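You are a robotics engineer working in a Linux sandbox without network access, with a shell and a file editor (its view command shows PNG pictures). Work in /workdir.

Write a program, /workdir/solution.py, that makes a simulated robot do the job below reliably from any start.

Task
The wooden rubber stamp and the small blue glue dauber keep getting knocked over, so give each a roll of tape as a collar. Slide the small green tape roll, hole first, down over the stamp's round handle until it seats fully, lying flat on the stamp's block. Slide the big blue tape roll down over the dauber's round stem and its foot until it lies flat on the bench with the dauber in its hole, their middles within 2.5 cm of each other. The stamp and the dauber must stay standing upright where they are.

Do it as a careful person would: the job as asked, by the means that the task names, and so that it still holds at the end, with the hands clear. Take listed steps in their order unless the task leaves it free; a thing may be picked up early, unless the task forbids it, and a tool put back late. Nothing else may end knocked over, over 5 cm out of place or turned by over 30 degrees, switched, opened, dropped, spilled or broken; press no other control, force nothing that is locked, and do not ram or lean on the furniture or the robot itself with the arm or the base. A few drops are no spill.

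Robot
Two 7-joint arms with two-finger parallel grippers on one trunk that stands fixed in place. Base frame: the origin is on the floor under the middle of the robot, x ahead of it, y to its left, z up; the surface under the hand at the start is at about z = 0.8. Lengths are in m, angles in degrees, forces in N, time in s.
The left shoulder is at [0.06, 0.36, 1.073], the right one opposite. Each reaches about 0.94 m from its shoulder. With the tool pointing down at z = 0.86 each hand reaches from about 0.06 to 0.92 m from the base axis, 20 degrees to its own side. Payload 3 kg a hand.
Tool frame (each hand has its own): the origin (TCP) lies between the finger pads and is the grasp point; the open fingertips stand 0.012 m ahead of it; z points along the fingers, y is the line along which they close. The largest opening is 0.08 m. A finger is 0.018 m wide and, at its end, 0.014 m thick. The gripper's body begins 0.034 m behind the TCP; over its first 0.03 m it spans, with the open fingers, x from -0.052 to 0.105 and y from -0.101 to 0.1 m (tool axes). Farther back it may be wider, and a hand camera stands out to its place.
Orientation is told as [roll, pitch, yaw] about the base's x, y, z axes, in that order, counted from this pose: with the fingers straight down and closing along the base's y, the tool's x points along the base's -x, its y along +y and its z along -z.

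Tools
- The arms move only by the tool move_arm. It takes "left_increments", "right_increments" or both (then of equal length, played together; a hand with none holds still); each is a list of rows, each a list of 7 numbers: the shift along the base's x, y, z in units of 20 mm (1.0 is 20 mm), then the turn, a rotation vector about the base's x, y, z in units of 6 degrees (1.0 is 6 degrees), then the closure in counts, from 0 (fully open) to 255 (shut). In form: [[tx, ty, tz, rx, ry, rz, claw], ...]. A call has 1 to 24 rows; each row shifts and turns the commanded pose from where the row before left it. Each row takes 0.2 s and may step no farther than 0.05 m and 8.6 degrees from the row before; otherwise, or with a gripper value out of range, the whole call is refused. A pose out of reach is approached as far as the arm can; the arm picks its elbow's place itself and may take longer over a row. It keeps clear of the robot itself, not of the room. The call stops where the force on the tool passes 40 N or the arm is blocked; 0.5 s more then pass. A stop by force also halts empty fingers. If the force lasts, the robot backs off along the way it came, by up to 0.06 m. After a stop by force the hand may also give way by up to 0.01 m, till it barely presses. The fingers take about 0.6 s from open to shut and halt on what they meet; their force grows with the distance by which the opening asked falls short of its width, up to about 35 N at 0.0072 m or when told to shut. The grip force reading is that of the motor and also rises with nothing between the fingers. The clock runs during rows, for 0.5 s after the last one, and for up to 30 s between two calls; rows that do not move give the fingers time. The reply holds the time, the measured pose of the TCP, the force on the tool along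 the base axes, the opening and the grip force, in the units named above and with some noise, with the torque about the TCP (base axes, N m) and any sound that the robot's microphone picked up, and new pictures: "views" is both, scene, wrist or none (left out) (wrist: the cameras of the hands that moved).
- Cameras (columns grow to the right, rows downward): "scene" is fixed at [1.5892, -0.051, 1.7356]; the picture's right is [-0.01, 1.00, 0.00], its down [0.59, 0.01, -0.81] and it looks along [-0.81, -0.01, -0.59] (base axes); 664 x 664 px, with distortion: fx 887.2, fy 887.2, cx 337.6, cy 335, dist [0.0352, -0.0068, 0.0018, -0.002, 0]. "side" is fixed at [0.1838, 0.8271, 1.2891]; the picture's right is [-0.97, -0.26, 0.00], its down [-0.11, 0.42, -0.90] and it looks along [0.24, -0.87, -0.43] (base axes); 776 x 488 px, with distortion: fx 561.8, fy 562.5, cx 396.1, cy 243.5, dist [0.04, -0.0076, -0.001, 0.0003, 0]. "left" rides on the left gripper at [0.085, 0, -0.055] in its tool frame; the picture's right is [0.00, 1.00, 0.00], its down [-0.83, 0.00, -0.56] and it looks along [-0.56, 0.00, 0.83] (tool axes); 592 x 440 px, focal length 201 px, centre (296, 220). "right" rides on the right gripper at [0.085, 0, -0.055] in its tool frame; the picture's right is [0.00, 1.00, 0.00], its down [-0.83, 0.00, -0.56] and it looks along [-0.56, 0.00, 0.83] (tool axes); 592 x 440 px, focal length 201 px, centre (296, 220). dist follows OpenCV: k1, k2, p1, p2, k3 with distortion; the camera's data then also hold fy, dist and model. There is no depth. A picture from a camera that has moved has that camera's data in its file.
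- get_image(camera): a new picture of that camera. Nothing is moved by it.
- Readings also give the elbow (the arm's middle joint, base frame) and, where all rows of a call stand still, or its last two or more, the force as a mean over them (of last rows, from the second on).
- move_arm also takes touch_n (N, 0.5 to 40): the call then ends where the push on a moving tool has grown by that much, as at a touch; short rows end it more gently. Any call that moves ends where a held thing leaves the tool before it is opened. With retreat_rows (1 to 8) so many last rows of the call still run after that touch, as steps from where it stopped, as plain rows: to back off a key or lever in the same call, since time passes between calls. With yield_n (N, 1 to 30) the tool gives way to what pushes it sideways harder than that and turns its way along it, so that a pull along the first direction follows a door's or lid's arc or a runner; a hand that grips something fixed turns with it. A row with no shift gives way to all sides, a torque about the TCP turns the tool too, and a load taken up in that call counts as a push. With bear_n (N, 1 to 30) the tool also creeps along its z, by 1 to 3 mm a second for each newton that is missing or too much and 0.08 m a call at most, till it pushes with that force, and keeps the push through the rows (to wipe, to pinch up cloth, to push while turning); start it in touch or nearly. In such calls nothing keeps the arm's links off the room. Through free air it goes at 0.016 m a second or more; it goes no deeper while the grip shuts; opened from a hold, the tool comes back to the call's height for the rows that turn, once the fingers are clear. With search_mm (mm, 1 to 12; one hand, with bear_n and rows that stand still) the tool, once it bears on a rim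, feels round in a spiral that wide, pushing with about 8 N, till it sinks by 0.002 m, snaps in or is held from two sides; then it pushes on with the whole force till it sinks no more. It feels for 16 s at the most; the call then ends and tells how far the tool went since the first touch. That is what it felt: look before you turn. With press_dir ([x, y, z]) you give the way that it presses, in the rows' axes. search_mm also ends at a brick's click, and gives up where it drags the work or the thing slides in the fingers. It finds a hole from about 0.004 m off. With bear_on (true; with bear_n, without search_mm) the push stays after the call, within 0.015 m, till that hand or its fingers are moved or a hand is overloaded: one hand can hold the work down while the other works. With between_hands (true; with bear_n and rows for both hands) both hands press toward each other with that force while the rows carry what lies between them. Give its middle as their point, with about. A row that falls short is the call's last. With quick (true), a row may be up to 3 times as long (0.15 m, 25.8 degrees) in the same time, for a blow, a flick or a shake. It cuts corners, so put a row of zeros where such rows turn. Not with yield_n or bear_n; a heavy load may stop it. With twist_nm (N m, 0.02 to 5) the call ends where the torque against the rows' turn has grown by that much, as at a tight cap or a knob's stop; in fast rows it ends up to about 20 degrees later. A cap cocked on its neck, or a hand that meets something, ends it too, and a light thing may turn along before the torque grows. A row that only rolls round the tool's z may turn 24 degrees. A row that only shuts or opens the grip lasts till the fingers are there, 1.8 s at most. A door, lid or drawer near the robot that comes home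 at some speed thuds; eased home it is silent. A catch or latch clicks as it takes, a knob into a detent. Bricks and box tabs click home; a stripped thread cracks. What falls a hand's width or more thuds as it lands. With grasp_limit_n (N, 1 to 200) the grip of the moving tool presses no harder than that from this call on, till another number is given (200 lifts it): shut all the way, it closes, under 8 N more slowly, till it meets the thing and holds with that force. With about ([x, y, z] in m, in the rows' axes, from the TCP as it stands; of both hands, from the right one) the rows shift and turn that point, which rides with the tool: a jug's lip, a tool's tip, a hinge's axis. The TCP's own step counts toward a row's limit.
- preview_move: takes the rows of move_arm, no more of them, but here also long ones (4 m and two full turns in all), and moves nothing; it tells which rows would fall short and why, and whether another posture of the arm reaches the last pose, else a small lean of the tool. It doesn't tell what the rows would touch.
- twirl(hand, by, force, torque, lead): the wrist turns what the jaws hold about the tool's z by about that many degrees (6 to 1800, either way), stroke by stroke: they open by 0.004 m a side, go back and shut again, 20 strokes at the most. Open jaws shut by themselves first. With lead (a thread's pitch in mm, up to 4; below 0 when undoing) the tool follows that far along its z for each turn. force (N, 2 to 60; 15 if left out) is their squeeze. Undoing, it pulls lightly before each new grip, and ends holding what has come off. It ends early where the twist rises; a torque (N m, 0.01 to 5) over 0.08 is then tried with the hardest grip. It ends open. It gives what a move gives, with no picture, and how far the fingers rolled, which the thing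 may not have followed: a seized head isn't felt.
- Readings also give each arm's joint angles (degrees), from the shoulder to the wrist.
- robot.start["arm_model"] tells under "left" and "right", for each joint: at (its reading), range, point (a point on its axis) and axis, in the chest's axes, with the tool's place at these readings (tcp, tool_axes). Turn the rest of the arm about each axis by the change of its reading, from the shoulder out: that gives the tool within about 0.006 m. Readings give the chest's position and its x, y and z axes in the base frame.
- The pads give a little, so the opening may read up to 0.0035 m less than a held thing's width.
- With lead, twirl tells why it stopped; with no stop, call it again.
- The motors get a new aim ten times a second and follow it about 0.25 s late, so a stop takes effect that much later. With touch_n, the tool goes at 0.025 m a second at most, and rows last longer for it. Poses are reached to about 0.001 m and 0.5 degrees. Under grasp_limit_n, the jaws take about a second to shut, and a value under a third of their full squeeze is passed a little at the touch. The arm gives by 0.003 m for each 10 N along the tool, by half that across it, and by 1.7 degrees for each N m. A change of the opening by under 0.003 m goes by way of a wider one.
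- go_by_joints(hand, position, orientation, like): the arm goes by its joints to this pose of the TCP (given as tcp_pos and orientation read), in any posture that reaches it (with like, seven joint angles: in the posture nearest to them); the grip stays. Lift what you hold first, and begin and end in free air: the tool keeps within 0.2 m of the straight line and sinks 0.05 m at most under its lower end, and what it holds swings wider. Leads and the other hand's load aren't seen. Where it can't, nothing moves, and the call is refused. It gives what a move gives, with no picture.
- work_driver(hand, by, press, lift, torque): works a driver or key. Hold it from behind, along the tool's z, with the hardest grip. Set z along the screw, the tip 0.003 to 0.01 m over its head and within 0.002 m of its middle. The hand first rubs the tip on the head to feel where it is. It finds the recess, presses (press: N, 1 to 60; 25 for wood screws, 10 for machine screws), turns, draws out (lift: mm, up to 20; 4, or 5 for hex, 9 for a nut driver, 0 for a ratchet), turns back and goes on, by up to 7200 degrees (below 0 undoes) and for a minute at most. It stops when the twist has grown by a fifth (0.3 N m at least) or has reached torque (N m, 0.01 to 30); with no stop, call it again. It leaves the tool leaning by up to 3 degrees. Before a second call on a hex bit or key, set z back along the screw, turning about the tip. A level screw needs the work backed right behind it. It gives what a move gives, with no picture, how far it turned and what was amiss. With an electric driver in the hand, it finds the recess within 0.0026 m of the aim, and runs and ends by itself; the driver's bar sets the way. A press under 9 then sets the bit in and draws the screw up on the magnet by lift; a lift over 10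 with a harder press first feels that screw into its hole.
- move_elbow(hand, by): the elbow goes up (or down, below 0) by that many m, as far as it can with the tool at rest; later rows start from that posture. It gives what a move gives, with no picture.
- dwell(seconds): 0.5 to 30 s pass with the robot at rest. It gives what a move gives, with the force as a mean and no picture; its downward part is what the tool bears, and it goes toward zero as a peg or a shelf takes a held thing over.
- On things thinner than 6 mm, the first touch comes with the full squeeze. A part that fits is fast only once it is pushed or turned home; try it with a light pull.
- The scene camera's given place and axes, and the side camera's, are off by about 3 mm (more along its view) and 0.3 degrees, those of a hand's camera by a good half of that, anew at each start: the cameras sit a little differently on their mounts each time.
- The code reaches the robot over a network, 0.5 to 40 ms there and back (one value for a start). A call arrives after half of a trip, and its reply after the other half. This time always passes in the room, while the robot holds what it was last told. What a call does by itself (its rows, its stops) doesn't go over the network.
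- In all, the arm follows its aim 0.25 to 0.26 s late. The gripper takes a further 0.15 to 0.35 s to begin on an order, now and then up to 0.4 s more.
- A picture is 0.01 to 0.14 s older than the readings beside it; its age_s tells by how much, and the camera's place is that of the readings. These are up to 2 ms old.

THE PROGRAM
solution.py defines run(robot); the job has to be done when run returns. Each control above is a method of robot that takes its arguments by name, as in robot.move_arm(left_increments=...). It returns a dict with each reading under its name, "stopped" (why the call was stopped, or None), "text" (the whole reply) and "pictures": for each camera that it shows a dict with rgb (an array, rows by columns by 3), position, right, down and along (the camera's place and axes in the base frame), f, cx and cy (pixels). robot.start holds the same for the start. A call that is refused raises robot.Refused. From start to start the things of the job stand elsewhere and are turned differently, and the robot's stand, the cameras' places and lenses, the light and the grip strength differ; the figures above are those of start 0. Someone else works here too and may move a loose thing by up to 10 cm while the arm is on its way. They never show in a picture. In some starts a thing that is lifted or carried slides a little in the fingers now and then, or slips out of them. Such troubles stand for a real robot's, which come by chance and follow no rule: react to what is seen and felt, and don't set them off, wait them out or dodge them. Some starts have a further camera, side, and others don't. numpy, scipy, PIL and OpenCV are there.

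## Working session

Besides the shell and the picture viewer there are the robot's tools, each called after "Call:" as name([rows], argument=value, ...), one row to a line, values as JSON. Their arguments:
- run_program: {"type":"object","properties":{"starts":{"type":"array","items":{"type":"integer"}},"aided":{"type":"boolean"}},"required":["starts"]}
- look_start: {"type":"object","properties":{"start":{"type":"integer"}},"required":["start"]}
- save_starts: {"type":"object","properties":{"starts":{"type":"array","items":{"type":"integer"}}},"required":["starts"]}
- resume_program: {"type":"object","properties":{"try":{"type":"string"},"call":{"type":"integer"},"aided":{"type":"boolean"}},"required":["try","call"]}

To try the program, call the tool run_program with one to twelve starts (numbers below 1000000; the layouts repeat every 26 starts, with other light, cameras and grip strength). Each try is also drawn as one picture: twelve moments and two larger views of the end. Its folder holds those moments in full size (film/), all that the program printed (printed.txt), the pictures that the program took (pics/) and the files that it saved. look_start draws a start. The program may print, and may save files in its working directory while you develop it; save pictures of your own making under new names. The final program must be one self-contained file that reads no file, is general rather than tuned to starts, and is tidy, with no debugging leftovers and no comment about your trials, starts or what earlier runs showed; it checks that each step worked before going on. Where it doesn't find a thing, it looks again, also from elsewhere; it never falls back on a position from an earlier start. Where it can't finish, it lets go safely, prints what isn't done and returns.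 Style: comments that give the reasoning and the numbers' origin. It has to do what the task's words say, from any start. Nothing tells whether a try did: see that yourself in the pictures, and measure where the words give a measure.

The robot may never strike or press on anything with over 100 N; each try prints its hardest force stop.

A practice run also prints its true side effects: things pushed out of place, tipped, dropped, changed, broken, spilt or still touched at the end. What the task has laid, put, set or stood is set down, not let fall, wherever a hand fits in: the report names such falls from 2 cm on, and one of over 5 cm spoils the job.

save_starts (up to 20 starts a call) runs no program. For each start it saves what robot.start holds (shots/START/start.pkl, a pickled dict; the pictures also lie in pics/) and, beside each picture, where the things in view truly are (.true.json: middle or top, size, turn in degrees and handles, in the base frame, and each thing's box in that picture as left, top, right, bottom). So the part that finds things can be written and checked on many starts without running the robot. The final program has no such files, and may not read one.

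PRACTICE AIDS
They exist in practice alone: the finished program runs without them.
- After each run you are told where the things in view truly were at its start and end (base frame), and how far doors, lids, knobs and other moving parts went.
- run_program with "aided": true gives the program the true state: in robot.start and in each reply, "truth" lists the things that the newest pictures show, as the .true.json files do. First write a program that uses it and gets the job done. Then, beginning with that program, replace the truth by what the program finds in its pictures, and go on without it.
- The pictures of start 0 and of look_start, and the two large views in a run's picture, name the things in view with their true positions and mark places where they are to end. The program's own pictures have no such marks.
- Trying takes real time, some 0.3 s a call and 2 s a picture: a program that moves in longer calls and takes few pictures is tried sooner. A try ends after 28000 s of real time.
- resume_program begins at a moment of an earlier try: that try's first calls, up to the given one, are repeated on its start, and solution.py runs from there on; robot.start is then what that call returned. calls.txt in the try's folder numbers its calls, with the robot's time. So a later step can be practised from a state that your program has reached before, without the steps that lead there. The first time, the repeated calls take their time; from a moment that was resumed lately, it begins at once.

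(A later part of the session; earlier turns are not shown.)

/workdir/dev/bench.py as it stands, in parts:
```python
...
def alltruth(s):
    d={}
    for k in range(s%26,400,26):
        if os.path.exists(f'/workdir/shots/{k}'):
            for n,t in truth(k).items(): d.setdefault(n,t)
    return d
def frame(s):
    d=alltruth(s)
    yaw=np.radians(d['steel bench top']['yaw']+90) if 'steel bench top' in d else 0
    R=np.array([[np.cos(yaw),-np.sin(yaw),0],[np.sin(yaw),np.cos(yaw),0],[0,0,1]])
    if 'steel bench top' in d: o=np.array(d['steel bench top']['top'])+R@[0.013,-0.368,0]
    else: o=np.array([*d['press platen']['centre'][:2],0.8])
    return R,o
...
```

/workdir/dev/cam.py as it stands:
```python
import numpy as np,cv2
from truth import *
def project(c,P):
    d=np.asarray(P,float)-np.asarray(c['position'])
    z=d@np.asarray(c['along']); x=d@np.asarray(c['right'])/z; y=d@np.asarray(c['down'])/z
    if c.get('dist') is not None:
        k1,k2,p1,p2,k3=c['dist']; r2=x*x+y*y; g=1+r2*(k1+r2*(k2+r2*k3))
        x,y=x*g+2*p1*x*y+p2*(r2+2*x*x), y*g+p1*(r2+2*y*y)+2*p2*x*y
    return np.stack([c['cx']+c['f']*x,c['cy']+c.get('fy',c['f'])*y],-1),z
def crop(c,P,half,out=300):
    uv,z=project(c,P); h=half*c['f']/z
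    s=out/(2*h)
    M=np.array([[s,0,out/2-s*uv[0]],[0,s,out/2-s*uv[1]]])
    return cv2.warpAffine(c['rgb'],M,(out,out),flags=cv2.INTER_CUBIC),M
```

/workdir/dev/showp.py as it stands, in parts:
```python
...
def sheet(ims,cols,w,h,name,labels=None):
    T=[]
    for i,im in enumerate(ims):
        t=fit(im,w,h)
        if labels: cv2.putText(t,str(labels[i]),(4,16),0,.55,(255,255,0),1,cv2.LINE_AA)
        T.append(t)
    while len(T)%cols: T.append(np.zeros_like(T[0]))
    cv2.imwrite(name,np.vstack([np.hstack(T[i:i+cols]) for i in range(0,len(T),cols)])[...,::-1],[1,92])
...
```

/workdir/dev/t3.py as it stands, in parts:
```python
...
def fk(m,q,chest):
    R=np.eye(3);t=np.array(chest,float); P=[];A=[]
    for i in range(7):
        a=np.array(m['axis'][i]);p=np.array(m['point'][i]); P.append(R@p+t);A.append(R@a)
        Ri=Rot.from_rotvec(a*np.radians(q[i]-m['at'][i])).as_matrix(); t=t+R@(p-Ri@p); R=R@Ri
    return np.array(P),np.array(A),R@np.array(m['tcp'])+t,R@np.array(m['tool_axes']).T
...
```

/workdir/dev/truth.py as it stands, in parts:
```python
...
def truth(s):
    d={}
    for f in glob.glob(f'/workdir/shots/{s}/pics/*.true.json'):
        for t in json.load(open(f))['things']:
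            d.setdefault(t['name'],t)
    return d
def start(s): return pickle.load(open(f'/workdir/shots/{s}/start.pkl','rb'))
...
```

View /workdir/dev/s.jpg

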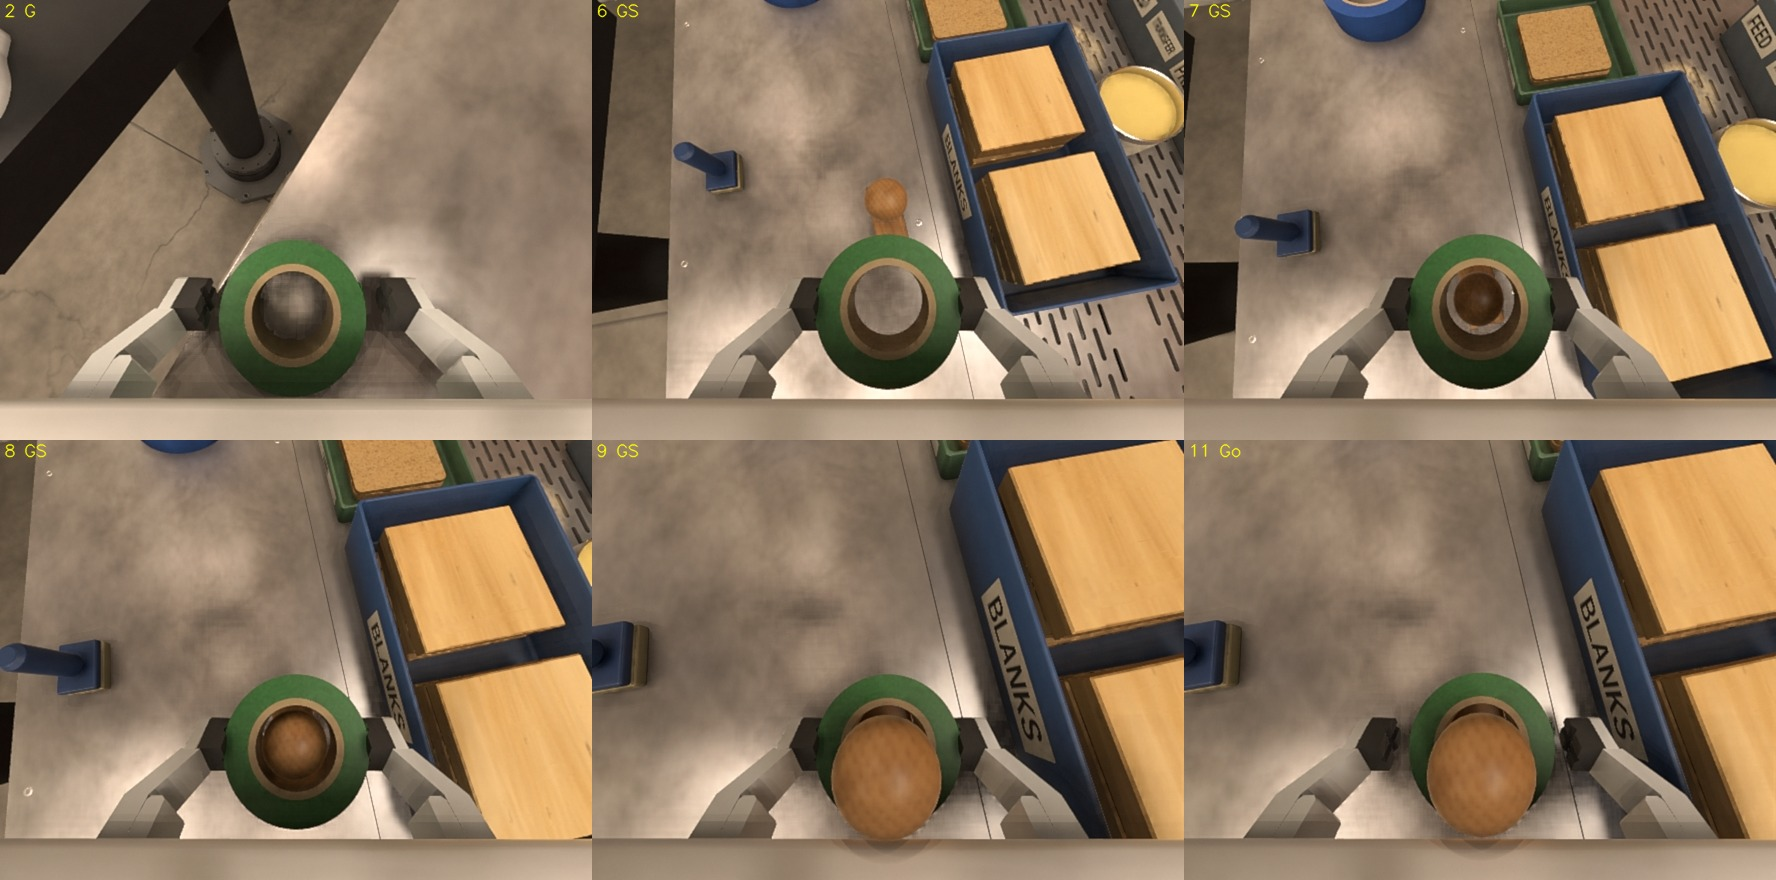

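```bash
cd /workdir; cat > dev/t4.py <<'E'
from bench import *
import matplotlib; matplotlib.use('Agg'); import matplotlib.pyplot as plt
E
python3 -c "import matplotlib" ; cat > dev/t4.py <<'E'
from bench import *
def chroma(rgb):
    L=np.log(cv2.GaussianBlur(rgb.astype('f4'),(0,0),.6)+10); a=L[...,0]-L[...,1]; b=L[...,2]-L[...,1]
    m=(rgb.max(2)<245)&(rgb.min(2)>50)&(abs(a)<.25)&(abs(b)<.3)
    a0,b0=np.median(a[m]),np.median(b[m]); return a-a0,b-b0,a0,b0
S={}
for s in range(78):
    d=alltruth(s); R,o=frame(s); st=start(s); P={}
    ph=np.linspace(0,6.28,8,endpoint=False); ring=np.stack([np.cos(ph),np.sin(ph),0*ph],1)
    P['green']=d['insulating tape']['centre']+ring*.0255+[0,0,.01]
    P['blue']=d['masking tape']['centre']+ring*.049+[0,0,.012]
    P['knob']=d['rubber stamp']['centre']+ring*.004+[0,0,.023]
    if 'blue glue dauber' in d: P['dauber']=d['blue glue dauber']['centre']+ring*.002
    y=(R.T@(np.array(d['blue parts box']['centre'])-o))[1] if 'blue parts box' in d else .33
    P['pine']=(ring*.02+[-.08,y+.057,.04])@R.T+o
    P['cork']=(ring*.02+[-.086,y+.21,.013])@R.T+o
    P['pot']=(ring*.015+[.042,y+.035,.025])@R.T+o
    P['valve']=(ring*.005+[.135,.458,.05])@R.T+o
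    P['bench']=(ring*.1+[-.3,.35,0])@R.T+o
    for k,c in st['pictures'].items():
        a,b,a0,b0=chroma(c['rgb']); S.setdefault('wb',[]).append((a0,b0,0))
        for n,p in P.items():
            uv,z=project(c,p); u=uv.astype(int)
            if (z>0).all() and (u>=0).all() and (u<a.shape[::-1]).all() and (k[0]=='s' or u[:,1].max()<270): S.setdefault(n,[]).append((np.median(a[u[:,1],u[:,0]]),np.median(b[u[:,1],u[:,0]]),np.median(c['rgb'][u[:,1],u[:,0],1])))
np.set_printoptions(suppress=True,precision=2)
for n,v in S.items():
    v=np.array(v); print(n,len(v),*[np.percentile(v[:,i],[2,15,50,85,98]) for i in range(3)])
# posture prediction
from t3 import fk,Rot
for s in (5,57):
    m=start(s)['arm_model']
    for h,p0,R0,p1,R1,q0,q1 in pickle.load(open(f'/workdir/runs/007_start{s}/log.pkl','rb')):
        if np.linalg.norm(p1-p0)<.07: continue
        q=np.array(q0); w=(R1*R0.inv()).as_rotvec()
        for i in range(60):
            P,A,p,R=fk(m[h],q,[0,0,1.073]); J=np.vstack([np.cross(A,p-P).T,A.T]); q=q+np.degrees(np.linalg.pinv(J)@np.r_[p1-p0,w]/60)
        print(h,np.array(q1),(q-q1).round(1))
E
python3 dev/t4.py
```

```text
wb 312 [-0.    0.02  0.06  0.09  0.12] [-0.14 -0.1  -0.06 -0.03 -0.  ] [0. 0. 0. 0. 0.]
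green 241 [-0.6  -0.52 -0.43 -0.24 -0.08] [-0.49 -0.43 -0.36 -0.24 -0.15] [ 72.  107.  129.  149.  174.3]
blue 202 [-0.38 -0.34 -0.3  -0.21 -0.11] [0.24 0.41 0.48 0.52 0.54] [ 68.53  79.    93.25 112.42 131.47]
knob 248 [0.18 0.2  0.23 0.28 0.31] [-0.44 -0.38 -0.34 -0.3  -0.25] [ 54.5   84.   119.5  151.   185.68]
dauber 264 [-0.32 -0.28 -0.23 -0.17 -0.11] [0.25 0.32 0.37 0.42 0.45] [23.76 30.5  40.   50.   70.57]
pine 265 [0.08 0.14 0.15 0.16 0.17] [-0.38 -0.37 -0.34 -0.32 -0.27] [127.   148.   170.   194.2  224.08]
cork 255 [0.03 0.16 0.17 0.18 0.19] [-0.36 -0.35 -0.34 -0.32  0.05] [ 80.8  118.   138.   158.45 179.5 ]
pot 181 [-0.03  0.05  0.07  0.08  0.09] [-0.46 -0.44 -0.41 -0.35 -0.21] [144.6 171.5 193.  221.5 249.1]
valve 100 [-0.11 -0.1  -0.08 -0.07  0.01] [-0.01  0.09  0.11  0.12  0.13] [ 74.49  87.92 107.75 124.15 162.03]
bench 227 [-0.03 -0.01  0.    0.01  0.02] [-0.02 -0.01  0.01  0.04  0.06] [ 94.8  113.   142.   188.6  234.74]
right [ -4.1   1.4  -6.9 137.8  33.4  76.9  30.6] [ 0.1 -0.3  0.1  0.3  0.2 -0.3 -0.2]
right [ -3.8  12.1  -6.  138.1  37.1  68.1  23.8] [ 0.  -0.2 -0.1  0.2 -0.  -0.   0.1]
right [ -3.9   6.4  -6.3 138.6  35.2  71.9  27.2] [ 0.1  0.2  0.   0.   0.  -0.1 -0.2]
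right [ 12.   21.6   7.4 120.3  71.8  38.   59.3] [ 0.4 -0.2  0.   0.2  0.8 -0.1 -0.3]
right [ 15.7  24.4   9.9 114.9  70.7  33.8  64.8] [ 0.  -0.2  0.   0.2  0.5  0.4 -0.2]
right [  0.9 -26.1  -6.4 148.4  -3.1  57.7  -3.6] [ 0.1 -0.  -0.5  0.2 -0.7 -0.1  0.7]
left [ -0.4   3.6   1.2 134.1   0.   42.6   0.7] [-0.  -0.7  0.   0.6 -0.1 -0.2  0.2]
left [ -0.3  13.2   1.1 135.6  -0.4  31.3   1. ] [-0.   0.1  0.   0.1  0.1 -0.  -0.1]
left [ -0.2   8.8   1.1 136.2  -0.4  35.3   1.2] [-0.1  0.2  0.  -0.6  0.1  0.3 -0.3]
left [ 18.7  14.6  11.6 127.5  -4.7  38.4  33.6] [ 0.1  0.1  0.2  0.4  0.1 -0.3  0.2]
left [ 20.1   4.9  13.7 137.6  -1.9  37.5  35.3] [-0.   0.2 -0.  -0.3  0.   0.3 -0.1]
right [ -4.4   1.2  -6.8 138.1  33.6  76.6  30.5] [ 0.3 -0.1  0.1  0.1 -0.  -0.  -0.2]
right [ -4.1  11.8  -5.9 138.3  37.   68.1  23.7] [ 0.  -0.1 -0.1  0.3  0.3 -0.3  0. ]
right [ -4.2   6.5  -6.2 138.4  35.1  72.   27.1] [-0.  -0.2 -0.1  0.4  0.  -0.1 -0. ]
right [ 12.   21.4   7.8 120.4  72.   37.6  58.8] [ 0.1 -0.  -0.3 -0.   0.4  0.4  0.1]
right [ 15.8  24.4  10.  114.9  70.6  33.8  65.3] [ 0.1 -0.1 -0.2 -0.   0.2  0.2 -0.1]
right [  0.8 -26.2  -6.5 148.4  -3.3  57.7  -3.3] [ 0.4 -0.2 -0.2  0.5 -0.7 -0.   1.1]
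left [  7.3   2.8  -6.6 134.5   0.7  42.8   0.2] [ 0.4  0.1 -0.4  0.2 -0.2 -0.3  0.2]
left [  6.9  12.7  -6.  136.    2.6  31.5  -1.2] [ 0.1 -0.2 -0.1  0.2  0.2 -0.1 -0.1]
left [  7.    8.9  -6.1 135.8   1.6  35.4  -0.4] [-0.  -0.1 -0.1  0.1  0.2  0.  -0.2]
left [ 25.   14.5   5.3 127.7  -2.2  38.   31.8] [ 0.5 -0.1 -0.4 -0.   0.3  0.1 -0.1]
left [ 26.5   5.    7.3 137.4  -1.   37.7  34.6] [ 0.2 -0.  -0.1  0.1  0.1  0.1 -0.1]Traceback (most recent call last):
  File "<string>", line 1, in <module>
    import matplotlib
ModuleNotFoundError: No module named 'matplotlib'
```

```bash
cd /workdir; ls; ls dev; ls runs; cat solution.py | head -150
```

```text
dev
pics
runs
shots
solution.py
start0
bench.py
cam.py
explore_base.py
m0.jpg
m12.jpg
m15.jpg
m18.jpg
m2.py
m21.jpg
m24.jpg
m3.jpg
m6.jpg
m9.jpg
ma.jpg
mb.jpg
mc.jpg
mont.py
s.jpg
showp.py
t1.py
t2.py
t3.py
t4.py
truth.py
views.pkl
vv.py
z.jpg
z1.py
z2.py
003_start2
007_start31
007_start5
007_start57
007_start83
import numpy as np, pickle
from scipy.spatial.transform import Rotation as Rot
class H:
    def __init__(s,robot):
        s.r=robot; s.last=robot.start; s.claw={'left':0,'right':0}; s.pics=[]; s.log=[]; s.T={}
        s.cmd={h:s.pose(h) for h in s.claw}; s.tr(robot.start)
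    def tr(s,r):
        for t in r.get('truth',[]): s.T[t['name']]=t
    def pose(s,h): return np.array(s.last[h+'_tcp_pos']),Rot.from_euler('xyz',s.last[h+'_orientation'],degrees=True)
    def go(s,h,p,yaw=0,pitch=0,roll=0,claw=None,step=0.04,**k):
        p0,R0=s.cmd[h]; R=Rot.from_euler('xyz',[roll,pitch,yaw],degrees=True); q0=s.last[h+'_joint angles']
        if claw is not None: s.claw[h]=claw
        d=np.array(p)-p0; w=(R*R0.inv()).as_rotvec(degrees=True)
        n=int(max(1,np.ceil(np.linalg.norm(d)/step),np.ceil(np.linalg.norm(w)/8)))
        row=[*map(float,d/n/0.02),*map(float,w/n/6),s.claw[h]]
        while n>0:
            s.last=s.r.move_arm(**{h+'_increments':[row]*min(n,24)},**k); n-=24
            if s.last['stopped']: break
        L=s.last
        s.cmd[h]=s.pose(h) if L['stopped'] else (np.array(p,float),R)
        s.log.append((h,p0,R0,np.array(p),R,q0,L[h+'_joint angles']))
        print('go',h,np.round(p,4),(roll,pitch,yaw),'->',L['t'],((L[h+'_tcp_pos']-np.array(p))*1e3).round(1),L[h+'_orientation'],L[h+'_force'],L[h+'_opening'],L[h+'_grip_force'],L[h+'_joint angles'],L['stopped'],{k:v for k,v in L.items() if 'sound' in k or 'heard' in k})
        return L
    def pic(s,c,tag,name=None):
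        r=s.r.get_image(camera=c); s.pics.append((tag,c,r['pictures'][c],{k:v for k,v in {**s.last,**r}.items() if k!='pictures'})); s.tr(r)
        if name:
            t=[t for t in r['truth'] if t['name']==name]
            if t: t=t[0]; print('   ',tag,name,t['centre'],'rel',((t['centre']-s.pose(c)[0])*1e3).round(),t['yaw'],'tilt',t['tilt'],s.last[c+'_opening'])
        return r
    def xy(s,n): return np.array(s.T[n]['centre'][:2])
    def save(s): pickle.dump(s.pics,open('pics.pkl','wb')); pickle.dump(s.log,open('log.pkl','wb'))
def run(robot):
    h=H(robot); g,s,b,d='insulating tape','rubber stamp','masking tape','blue glue dauber'
    try:
        o=dict(yaw=-60,pitch=45)
        h.go('right',[0.447,-0.334,0.95],**o); h.pic('right','G',g); G=h.xy(g)
        h.go('right',[*G,0.87],**o); h.pic('right','G',g); G=h.xy(g)
        h.go('right',[*G,0.87],**o)
        h.go('right',[*G,0.818],**o,step=.015); h.pic('right','G',g)
        h.go('right',[*G,0.818],**o,claw=255); h.pic('right','Gc',g); h.pic('side','Gc')
        h.go('right',[*G,0.91],**o,step=.02); h.pic('right','Gh',g)
        o=dict(yaw=-100,pitch=45); S=np.array([0.631,-0.039])
        h.go('right',[*(S+[-.01,-.06]),0.91],**o,step=.03); h.pic('right','GS',g); S=h.xy(s)
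        h.go('right',[*S,0.90],**o,step=.02); h.pic('right','GS',g)
        if h.last['right_opening']>.05:
            for z in (0.897,0.892,0.887,0.882,0.877,0.872):
                h.go('right',[*S,z],**o,step=.005)
            h.pic('right','GS',g)
            h.go('right',[*S,0.83],**o,step=.004,touch_n=3); h.pic('right','GS',g); h.pic('side','GS')
        p=h.cmd['right'][0]
        h.go('right',p,**o,claw=0); h.pic('right','Go',g)
        h.go('right',[*S,0.92],**o,step=.02); h.pic('right','Go',g)
        h.go('right',[0.45,-0.4,1.05])
        o=dict(yaw=0,pitch=0)
        h.go('left',[0.567,0.353,0.95],**o); h.pic('left','B',b); B=h.xy(b)+[0,.047]
        h.go('left',[*B,0.87],**o,claw=120); h.pic('left','B',b); B=h.xy(b)+[0,.047]
        h.go('left',[*B,0.87],**o)
        h.go('left',[*B,0.822],**o,step=.015); h.pic('left','B',b)
        h.go('left',[*B,0.822],**o,claw=255); h.pic('left','Bc',b)
        h.go('left',[*B,0.90],**o,step=.02); h.pic('left','Bh',b)
        D=np.array([0.473,0.036+.047])
        h.go('left',[*(D+[.06,0]),0.90],**o,step=.03); h.pic('left','Bh',b); D=h.xy(d)+[0,.047]
        h.go('left',[*D,0.885],**o,step=.03); h.pic('left','Bh',b)
        h.go('left',[*D,0.818],**o,step=.005,touch_n=3); h.pic('left','Bh',b)
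        p=h.cmd['left'][0]
        h.go('left',p,**o,claw=175); h.pic('left','Bo',b)
        h.go('left',[*D,0.92],**o,step=.02); h.pic('left','Bo',b)
    finally: h.save()
```

```bash
cd /workdir; for f in truth cam bench vv showp t2 t3 explore_base; do echo "#### $f"; cat dev/$f.py; done
```

```text
#### truth
import json,glob,pickle
def truth(s):
    d={}
    for f in glob.glob(f'/workdir/shots/{s}/pics/*.true.json'):
        for t in json.load(open(f))['things']:
            d.setdefault(t['name'],t)
    return d
def start(s): return pickle.load(open(f'/workdir/shots/{s}/start.pkl','rb'))
if __name__=='__main__':
    names=set()
    for s in range(26):
        d=truth(s); st=start(s); names|=set(d)
        print(s,list(st['pictures']),st['left_tcp_pos'],st['right_tcp_pos'],st['chest position'],st['left_orientation'],st['right_orientation'],st['pictures']['scene']['position'])
        for n in d:
            if 'tape' in n or 'stamp' in n or 'daub' in n or 'bench' in n or 'platen' in n: print('    ',{k:v for k,v in d[n].items() if k not in('box','moves','axis','now','shut_open')})
    print(names)
#### cam
import numpy as np,cv2
from truth import *
def project(c,P):
    d=np.asarray(P,float)-np.asarray(c['position'])
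    z=d@np.asarray(c['along']); x=d@np.asarray(c['right'])/z; y=d@np.asarray(c['down'])/z
    if c.get('dist') is not None:
        k1,k2,p1,p2,k3=c['dist']; r2=x*x+y*y; g=1+r2*(k1+r2*(k2+r2*k3))
        x,y=x*g+2*p1*x*y+p2*(r2+2*x*x), y*g+p1*(r2+2*y*y)+2*p2*x*y
    return np.stack([c['cx']+c['f']*x,c['cy']+c.get('fy',c['f'])*y],-1),z
def crop(c,P,half,out=300):
    uv,z=project(c,P); h=half*c['f']/z
    s=out/(2*h)
    M=np.array([[s,0,out/2-s*uv[0]],[0,s,out/2-s*uv[1]]])
    return cv2.warpAffine(c['rgb'],M,(out,out),flags=cv2.INTER_CUBIC),M
#### bench
from cam import *
import os
def alltruth(s):
    d={}
    for k in range(s%26,400,26):
        if os.path.exists(f'/workdir/shots/{k}'):
            for n,t in truth(k).items(): d.setdefault(n,t)
    return d
def frame(s):
    d=alltruth(s)
    yaw=np.radians(d['steel bench top']['yaw']+90) if 'steel bench top' in d else 0
    R=np.array([[np.cos(yaw),-np.sin(yaw),0],[np.sin(yaw),np.cos(yaw),0],[0,0,1]])
    if 'steel bench top' in d: o=np.array(d['steel bench top']['top'])+R@[0.013,-0.368,0]
    else: o=np.array([*d['press platen']['centre'][:2],0.8])
    return R,o
def tob(c,s):
    R,o=frame(s); c=dict(c); c['position']=R.T@(np.array(c['position'])-o)
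    for k in('right','down','along'): c[k]=R.T@np.array(c[k])
    return c
def views():
    V={}
    for s in range(78):
        for k,c in start(s)['pictures'].items(): V[f'{s}{k}']=tob(c,s)
    P=pickle.load(open('/workdir/runs/003_start2/pics.pkl','rb'))
    for i in range(30,40): V[f'p{i}']=tob(P[i][2],2)
    return V
if __name__=='__main__':
    V=views(); pickle.dump(V,open('/workdir/dev/views.pkl','wb'))
    for s in (0,26,52,16,42,68):
        d=truth(s); st=start(s); print(s,{n:d[n]['centre'] for n in d if 'tape' in n or 'stamp' in n or 'daub' in n},st['right_tcp_pos'],st['pictures']['scene']['position'],st['pictures']['side']['position'])
    for s in range(26):
        d=alltruth(s); R,o=frame(s)
        print(s,o[:2].round(3),{n[:9]:(R.T@(np.array(d[n]['centre'])-o))[:2].round(3).tolist() for n in ('blue glue dauber','blue parts box','green cork tray','cork glue pot') if n in d})
    seen=set()
    for s in range(26):
      R,o=frame(s)
      for f in glob.glob(f'/workdir/shots/{s}/pics/*.true.json'):
        for t in json.load(open(f))['things']:
            if 'centre' in t and not any(w in t['name'] for w in('tape','stamp','daub')):
                p=(R.T@(np.array(t['centre'])-o)); key=(t['name'],tuple(p[:2].round(2)))
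                if key not in seen: seen.add(key); print(t['name'],p.round(3),t.get('size'),t.get('yaw'))
    L=[]
    for k,c in V.items():
        uv,z=project(c,np.array([[0,0,.3],[0.1,0.05,0.0],[-.15,0,0]]))
        h,w=c['rgb'].shape[:2]
        if (z>0).all() and (uv>0).all() and (uv[:,0]<w).all() and (uv[:,1]<h).all() and k[-1]=='e': L.append((round(c['f']/z.mean()),k,c['position'].round(2).tolist()))
    for l in sorted(L)[::-1][:25]: print(l)
#### vv
from cam import *
from showp import sheet
V=pickle.load(open('/workdir/dev/views.pkl','rb'))
def virt(c,P,half,out=800):
    """a virtual upright pinhole camera at the same place, aimed at P"""
    p=c['position']; a=np.array(P,float)-p; d=np.linalg.norm(a); a/=d
    r=np.cross(a,[0,0,1.]); r/=np.linalg.norm(r); dn=np.cross(a,r); f=out/2/half*d
    u,v=np.meshgrid(np.arange(out),np.arange(out))
    X=p+a+((u-out/2)/f)[...,None]*r+((v-out/2)/f)[...,None]*dn
    uv,_=project(c,X); im=cv2.remap(c['rgb'],uv[...,0].astype('f4')-.5,uv[...,1].astype('f4')-.5,cv2.INTER_CUBIC)
    im=(255*(im/255.)**.75).astype('u1')
    return dict(position=p,along=a,right=r,down=dn,f=f,cx=out/2,cy=out/2,rgb=im)
def ray(c,uv):
    d=c['along']+(uv[0]-c['cx'])/c['f']*c['right']+(uv[1]-c['cy'])/c['f']*c['down']; return d/np.linalg.norm(d)
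def tri(obs):
    A=np.zeros((3,3));b=np.zeros(3)
    for c,uv in obs:
        d=ray(c,uv); M=np.eye(3)-np.outer(d,d); A+=M; b+=M@c['position']
    X=np.linalg.solve(A,b); return X.round(3),[np.linalg.norm(project(c,X)[0]-uv).round(1) for c,uv in obs]
if __name__=='__main__':
    K=['70scene','73scene','35side','33scene','p34','p36']
    sheet([virt(V[k],[0,0.0,0.12],0.27,660)['rgb'] for k in K],3,660,660,'/workdir/dev/s.jpg',K)
#### showp
import sys,pickle,cv2,numpy as np
from mont import fit
def sheet(ims,cols,w,h,name,labels=None):
    T=[]
    for i,im in enumerate(ims):
        t=fit(im,w,h)
        if labels: cv2.putText(t,str(labels[i]),(4,16),0,.55,(255,255,0),1,cv2.LINE_AA)
        T.append(t)
    while len(T)%cols: T.append(np.zeros_like(T[0]))
    cv2.imwrite(name,np.vstack([np.hstack(T[i:i+cols]) for i in range(0,len(T),cols)])[...,::-1],[1,92])
if __name__=='__main__':
    P=pickle.load(open(sys.argv[1],'rb'))
    print([(i,p[0],p[1]) for i,p in enumerate(P)])
    idx=eval(sys.argv[2])
    sheet([P[i][2]['rgb'] for i in idx],3,592,440,'/workdir/dev/s.jpg',[f'{i} {P[i][0]}' for i in idx])
#### t2
from vv import *
BOX=[(0.061,0.091,0.051,0.081,0,0.178),(-0.099,-0.069,-0.081,-0.051,0,0.178),(-0.036,0.13,-0.18,0.042,0,0.062),
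(0.14,0.27,-0.14,0.09,0,0.09),(-0.155,-0.095,-0.028,-0.005,0,0.045),(-0.16,-0.10,-0.01,0.025,0,0.006),(-0.15,-0.10,-0.22,-0.08,0,0.05),
(0.105,0.19,0.278,0.578,0,0.05),(0.155,0.18,0.3,0.556,0,0.11),(-0.441,0.415,-0.237,0.973,-.03,0),(0.40,0.42,-.237,.973,0,.5),(-0.10,0.42,-0.40,-0.19,0,0.13),(-0.15,0.42,-1.2,-0.33,0,0.9),(0.25,0.35,0.2,0.38,0,0.07)]
CAP=[((0,0,.17),(0,0,.3)),((0.076,.066,.167),(-.084,-.066,.167)),((-.113,.017,0),(-.113,.017,.136))]
HOSE=[(-0.006,0.02,0.275),(-0.02,0.05,0.274),(-0.024,0.1,0.262),(-0.024,0.132,0.234),(-0.024,0.144,0.185),(-0.022,0.138,0.12),(-0.012,0.14,0.066),(0.008,0.16,0.026),(0.032,0.18,0.01),(0.068,0.212,0.003),(0.1,0.228,0.003),(0.184,0.248,0.003),(0.212,0.26,0.003),(0.224,0.288,0.003),(0.226,0.41,0.006)]
def line(c,im,a,b,col):
    X=np.linspace(a,b,30); uv,z=project(c,X); uv=uv[z>0.02]
    if len(uv)>1: cv2.polylines(im,[np.round(np.clip(uv,-3e3,3e3)*16).astype(np.int32)],False,col,1,cv2.LINE_AA,4)
def draw(c,BOX=BOX):
    im=c['rgb'].copy()
    for b in BOX:
        C=np.array([[x,y,z] for x in b[:2] for y in b[2:4] for z in b[4:]])
        for i in range(8):
            for k in (1,2,4):
                if not i&k: line(c,im,C[i],C[i|k],(0,255,255))
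    for a,b in CAP+list(zip(HOSE,HOSE[1:])): line(c,im,a,b,(0,255,0))
    return im
if __name__=='__main__':
    K=['p32','p35','70side','73scene','p38','0side']
    sheet([draw(virt(V[k],P,h,660)) for k,P,h in zip(K,[[.13,.12,.05],[.13,.07,.05],[.13,.07,.05],[.1,.05,.08],[-.12,-.1,.02],[-0.1,-.3,.15]],[.22,.15,.2,.15,.2,.5])],3,660,660,'/workdir/dev/s.jpg',K)
#### t3
from vv import *
from scipy.spatial.transform import Rotation as Rot
from t2 import line
def fk(m,q,chest):
    R=np.eye(3);t=np.array(chest,float); P=[];A=[]
    for i in range(7):
        a=np.array(m['axis'][i]);p=np.array(m['point'][i]); P.append(R@p+t);A.append(R@a)
        Ri=Rot.from_rotvec(a*np.radians(q[i]-m['at'][i])).as_matrix(); t=t+R@(p-Ri@p); R=R@Ri
    return np.array(P),np.array(A),R@np.array(m['tcp'])+t,R@np.array(m['tool_axes']).T
HB=[(-.02,.02,-.101,.101,-.034,-.04),(-.031,.031,-.103,.103,-.06,-.10),(-.052,-.02,-.017,.017,-.045,-.085),(.07,.105,-.015,.015,-.04,-.075),(-.009,.009,.04,.054,.012,-.01),(-.009,.009,-.04,-.054,.012,-.01)]
def drawhand(c,p,R):
    im=c['rgb']
    for b in HB:
        C=np.array([[x,y,z] for x in b[:2] for y in b[2:4] for z in b[4:]])@R.T+p
        for i in range(8):
            for k in (1,2,4):
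                if not i&k: line(c,im,C[i],C[i|k],(255,0,0))
def drawarm(c,P,A):
    for i in range(6): line(c,c['rgb'],P[i],P[i+1],(0,255,0))
    for i in (3,5):
        line(c,c['rgb'],P[i],P[i]+.1*A[i],(255,0,255)); line(c,c['rgb'],P[i],P[i]-.1*A[i],(0,0,255))
if __name__=='__main__':
    L=[]
    for s in range(78):
        st=start(s)
        for h in('left','right'):
            P,A,p,R=fk(st['arm_model'][h],st[h+'_joint angles'],st['chest position'])
            for k in('scene','side'):
                c=st['pictures'][k]; uv,z=project(c,np.array([p+[0,0,-.02],p+[0,0,.2]]))
                H,W=c['rgb'].shape[:2]
                if (z>0).all() and (uv[:,0]>70).all() and (uv[:,1]>0).all() and (uv[:,0]<W-70).all() and (uv[:,1]<H).all():
                    d=p+[0,0,.06]-c['position']; d/=np.linalg.norm(d); L.append((d,s,h,k,c,P,A,p,R))
    ims=[];lab=[]
    for h,ax in (('left',[0,-1,0]),('right',[0,1,0]),('left',[-1,0,0]),('right',[-1,0,0]),('left',[0,0,-1]),('right',[0,0,-1])):
        d,s,h,k,c,P,A,p,R=max([l for l in L if l[2]==h],key=lambda l:l[0]@ax)
        v=virt(c,p+[-.03,0,.11],.17,660); v['rgb']=(v['rgb']*.8).astype('u1'); drawhand(v,p,R); drawarm(v,P,A); ims.append(v['rgb']); lab.append(f'{s}{h}{k}{d.round(2)}')
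    sheet(ims,3,660,660,'/workdir/dev/s.jpg',lab)
#### explore_base
import numpy as np, pickle
from scipy.spatial.transform import Rotation as Rot
class H:
    def __init__(s,robot):
        s.r=robot; s.last=robot.start; s.claw={'left':0,'right':0}; s.pics=[]; s.log=[]; s.T={}
        s.cmd={h:s.pose(h) for h in s.claw}; s.tr(robot.start)
    def tr(s,r):
        for t in r.get('truth',[]): s.T[t['name']]=t
    def pose(s,h): return np.array(s.last[h+'_tcp_pos']),Rot.from_euler('xyz',s.last[h+'_orientation'],degrees=True)
    def go(s,h,p,yaw=0,pitch=0,roll=0,claw=None,step=0.04,**k):
        p0,R0=s.cmd[h]; R=Rot.from_euler('xyz',[roll,pitch,yaw],degrees=True); q0=s.last[h+'_joint angles']
        if claw is not None: s.claw[h]=claw
        d=np.array(p)-p0; w=(R*R0.inv()).as_rotvec(degrees=True)
        n=int(max(1,np.ceil(np.linalg.norm(d)/step),np.ceil(np.linalg.norm(w)/8)))
        row=[*map(float,d/n/0.02),*map(float,w/n/6),s.claw[h]]
        while n>0:
            s.last=s.r.move_arm(**{h+'_increments':[row]*min(n,24)},**k); n-=24
            if s.last['stopped']: break
        L=s.last
        s.cmd[h]=s.pose(h) if L['stopped'] else (np.array(p,float),R)
        s.log.append((h,p0,R0,np.array(p),R,q0,L[h+'_joint angles']))
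        print('go',h,np.round(p,4),(roll,pitch,yaw),'->',L['t'],((L[h+'_tcp_pos']-np.array(p))*1e3).round(1),L[h+'_orientation'],L[h+'_force'],L[h+'_opening'],L[h+'_grip_force'],L[h+'_joint angles'],L['stopped'],{k:v for k,v in L.items() if 'sound' in k or 'heard' in k})
        return L
    def pic(s,c,tag,name=None):
        r=s.r.get_image(camera=c); s.pics.append((tag,c,r['pictures'][c],{k:v for k,v in {**s.last,**r}.items() if k!='pictures'})); s.tr(r)
        if name:
            t=[t for t in r['truth'] if t['name']==name]
            if t: t=t[0]; print('   ',tag,name,t['centre'],'rel',((t['centre']-s.pose(c)[0])*1e3).round(),t['yaw'],'tilt',t['tilt'],s.last[c+'_opening'])
        return r
    def xy(s,n): return np.array(s.T[n]['centre'][:2])
    def save(s): pickle.dump(s.pics,open('pics.pkl','wb')); pickle.dump(s.log,open('log.pkl','wb'))
```

View /workdir/start0/pics/000_scene.png

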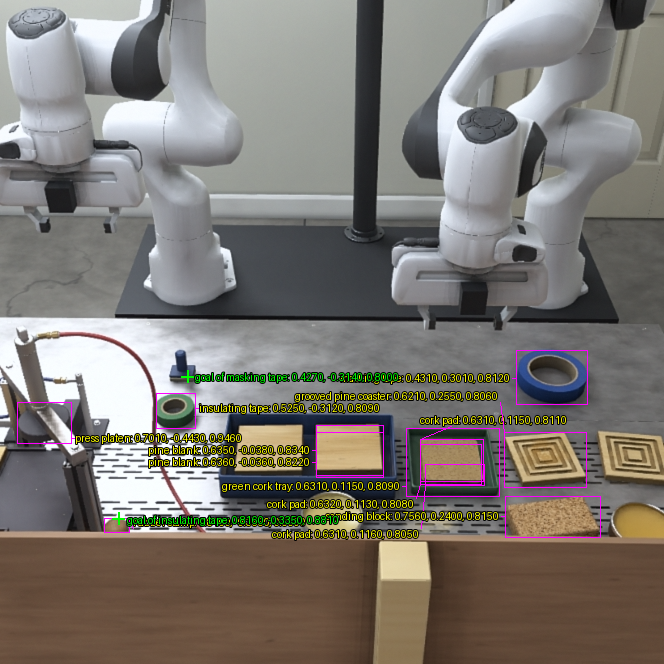

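```bash
cd /workdir; cat dev/mont.py | head -30; cat > dev/z3.py <<'E'
from showp import *
from truth import *
import sys
ims=[];lab=[]
for s in eval(sys.argv[1]):
    st=start(s)
    for k in ('scene','side','left','right'):
        ims.append(st['pictures'][k]['rgb']); lab.append(f'{s}{k}')
sheet(ims,4,490,380,'dev/s.jpg',lab)
E
python3 dev/z3.py "[0,16,20,44]"; python3 -c "
import sys; sys.path.insert(0,'dev')
from truth import *
st=start(0)
print(st['arm_model']['right'])
print({k:v for k,v in st['pictures']['right'].items() if k!='rgb'})
print({k:v for k,v in st['pictures']['side'].items() if k!='rgb'})
print(truth(0)['rubber stamp'],truth(0)['insulating tape'])
"
```

```text
import sys,cv2,numpy as np
sys.path.insert(0,'/workdir/dev')
from truth import *
def fit(im,w,h):
    s=min(w/im.shape[1],h/im.shape[0]); r=cv2.resize(im,None,fx=s,fy=s,interpolation=cv2.INTER_AREA if s<1 else cv2.INTER_CUBIC)
    o=np.zeros((h,w,3),np.uint8); o[:r.shape[0],:r.shape[1]]=r[:h,:w]; return o
if __name__=='__main__':
  for k in range(0,26,3):
    rows=[]
    for s in range(k,min(k+3,26)):
        st=start(s)
        r=np.hstack([fit(st['pictures'][c]['rgb'],500,380) for c in ['scene','side','right','left']])
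        cv2.putText(r,str(s),(5,25),0,1,(255,255,0),2)
        rows.append(r)
    cv2.imwrite(f'dev/m{k}.jpg',np.vstack(rows)[...,::-1],[1,92])
{'at': [-7.93, -22.46, -0.5, 134.49, -0.21, 67.97, -8.32], 'range': [[-164.0, 164.0], [-99.0, 99.0], [-164.0, 164.0], [6.0, 174.0], [-164.0, 164.0], [-33.0, 179.0], [-209.0, 119.0]], 'point': [[0.06, -0.36, 0.0], [0.06, -0.36, 0.0], [-0.0596, -0.3433, 0.292], [0.0158, -0.3546, 0.3235], [0.3986, -0.4108, 0.256], [0.3986, -0.4108, 0.256], [0.4857, -0.4236, 0.149]], 'axis': [[0.0, 0.0, 1.0], [0.138, 0.9904, 0.0], [-0.3784, 0.0527, 0.9241], [0.146, 0.9893, 0.0033], [0.9173, -0.1341, -0.375], [0.1446, 0.9895, -0.0001], [0.0001, -0.0001, -1.0]], 'slides': [False, False, False, False, False, False, False], 'tcp': [0.4857, -0.4236, 0.049], 'tool_axes': [[-1.0, 0.0, -0.0001], [0.0, 1.0, -0.0001], [0.0001, -0.0001, -1.0]]}
{'position': array([ 0.4008, -0.4238,  1.1775]), 'right': array([7.e-04, 1.e+00, 8.e-04]), 'down': array([ 0.8273, -0.001 ,  0.5619]), 'along': array([ 5.619e-01,  3.000e-04, -8.273e-01]), 'f': 201.3, 'cx': 296.0, 'cy': 220.0, 'age_s': 0.071}
{'position': array([0.1838, 0.8271, 1.2891]), 'right': array([-0.9654, -0.2606,  0.    ]), 'down': array([-0.1124,  0.4164, -0.9022]), 'along': array([ 0.2351, -0.871 , -0.4313]), 'f': 561.8, 'cx': 396.1, 'cy': 243.5, 'fy': 562.5, 'dist': array([ 0.04  , -0.0076, -0.001 ,  0.0003,  0.    ]), 'model': 'radial', 'age_s': 0.089}
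{'name': 'rubber stamp', 'centre': [0.816, -0.335, 0.839], 'size': [0.062, 0.032, 0.078], 'yaw': 179.0, 'tilt': 0, 'foot_top_z': [0.8, 0.878], 'handles': [[0.816, -0.335, 0.861]], 'box': [255, 168, 284, 201]} {'name': 'insulating tape', 'centre': [0.525, -0.312, 0.809], 'size': [0.062, 0.062, 0.019], 'yaw': -166.0, 'tilt': 0, 'foot_top_z': [0.8, 0.819], 'box': [369, 201, 395, 219]}
```

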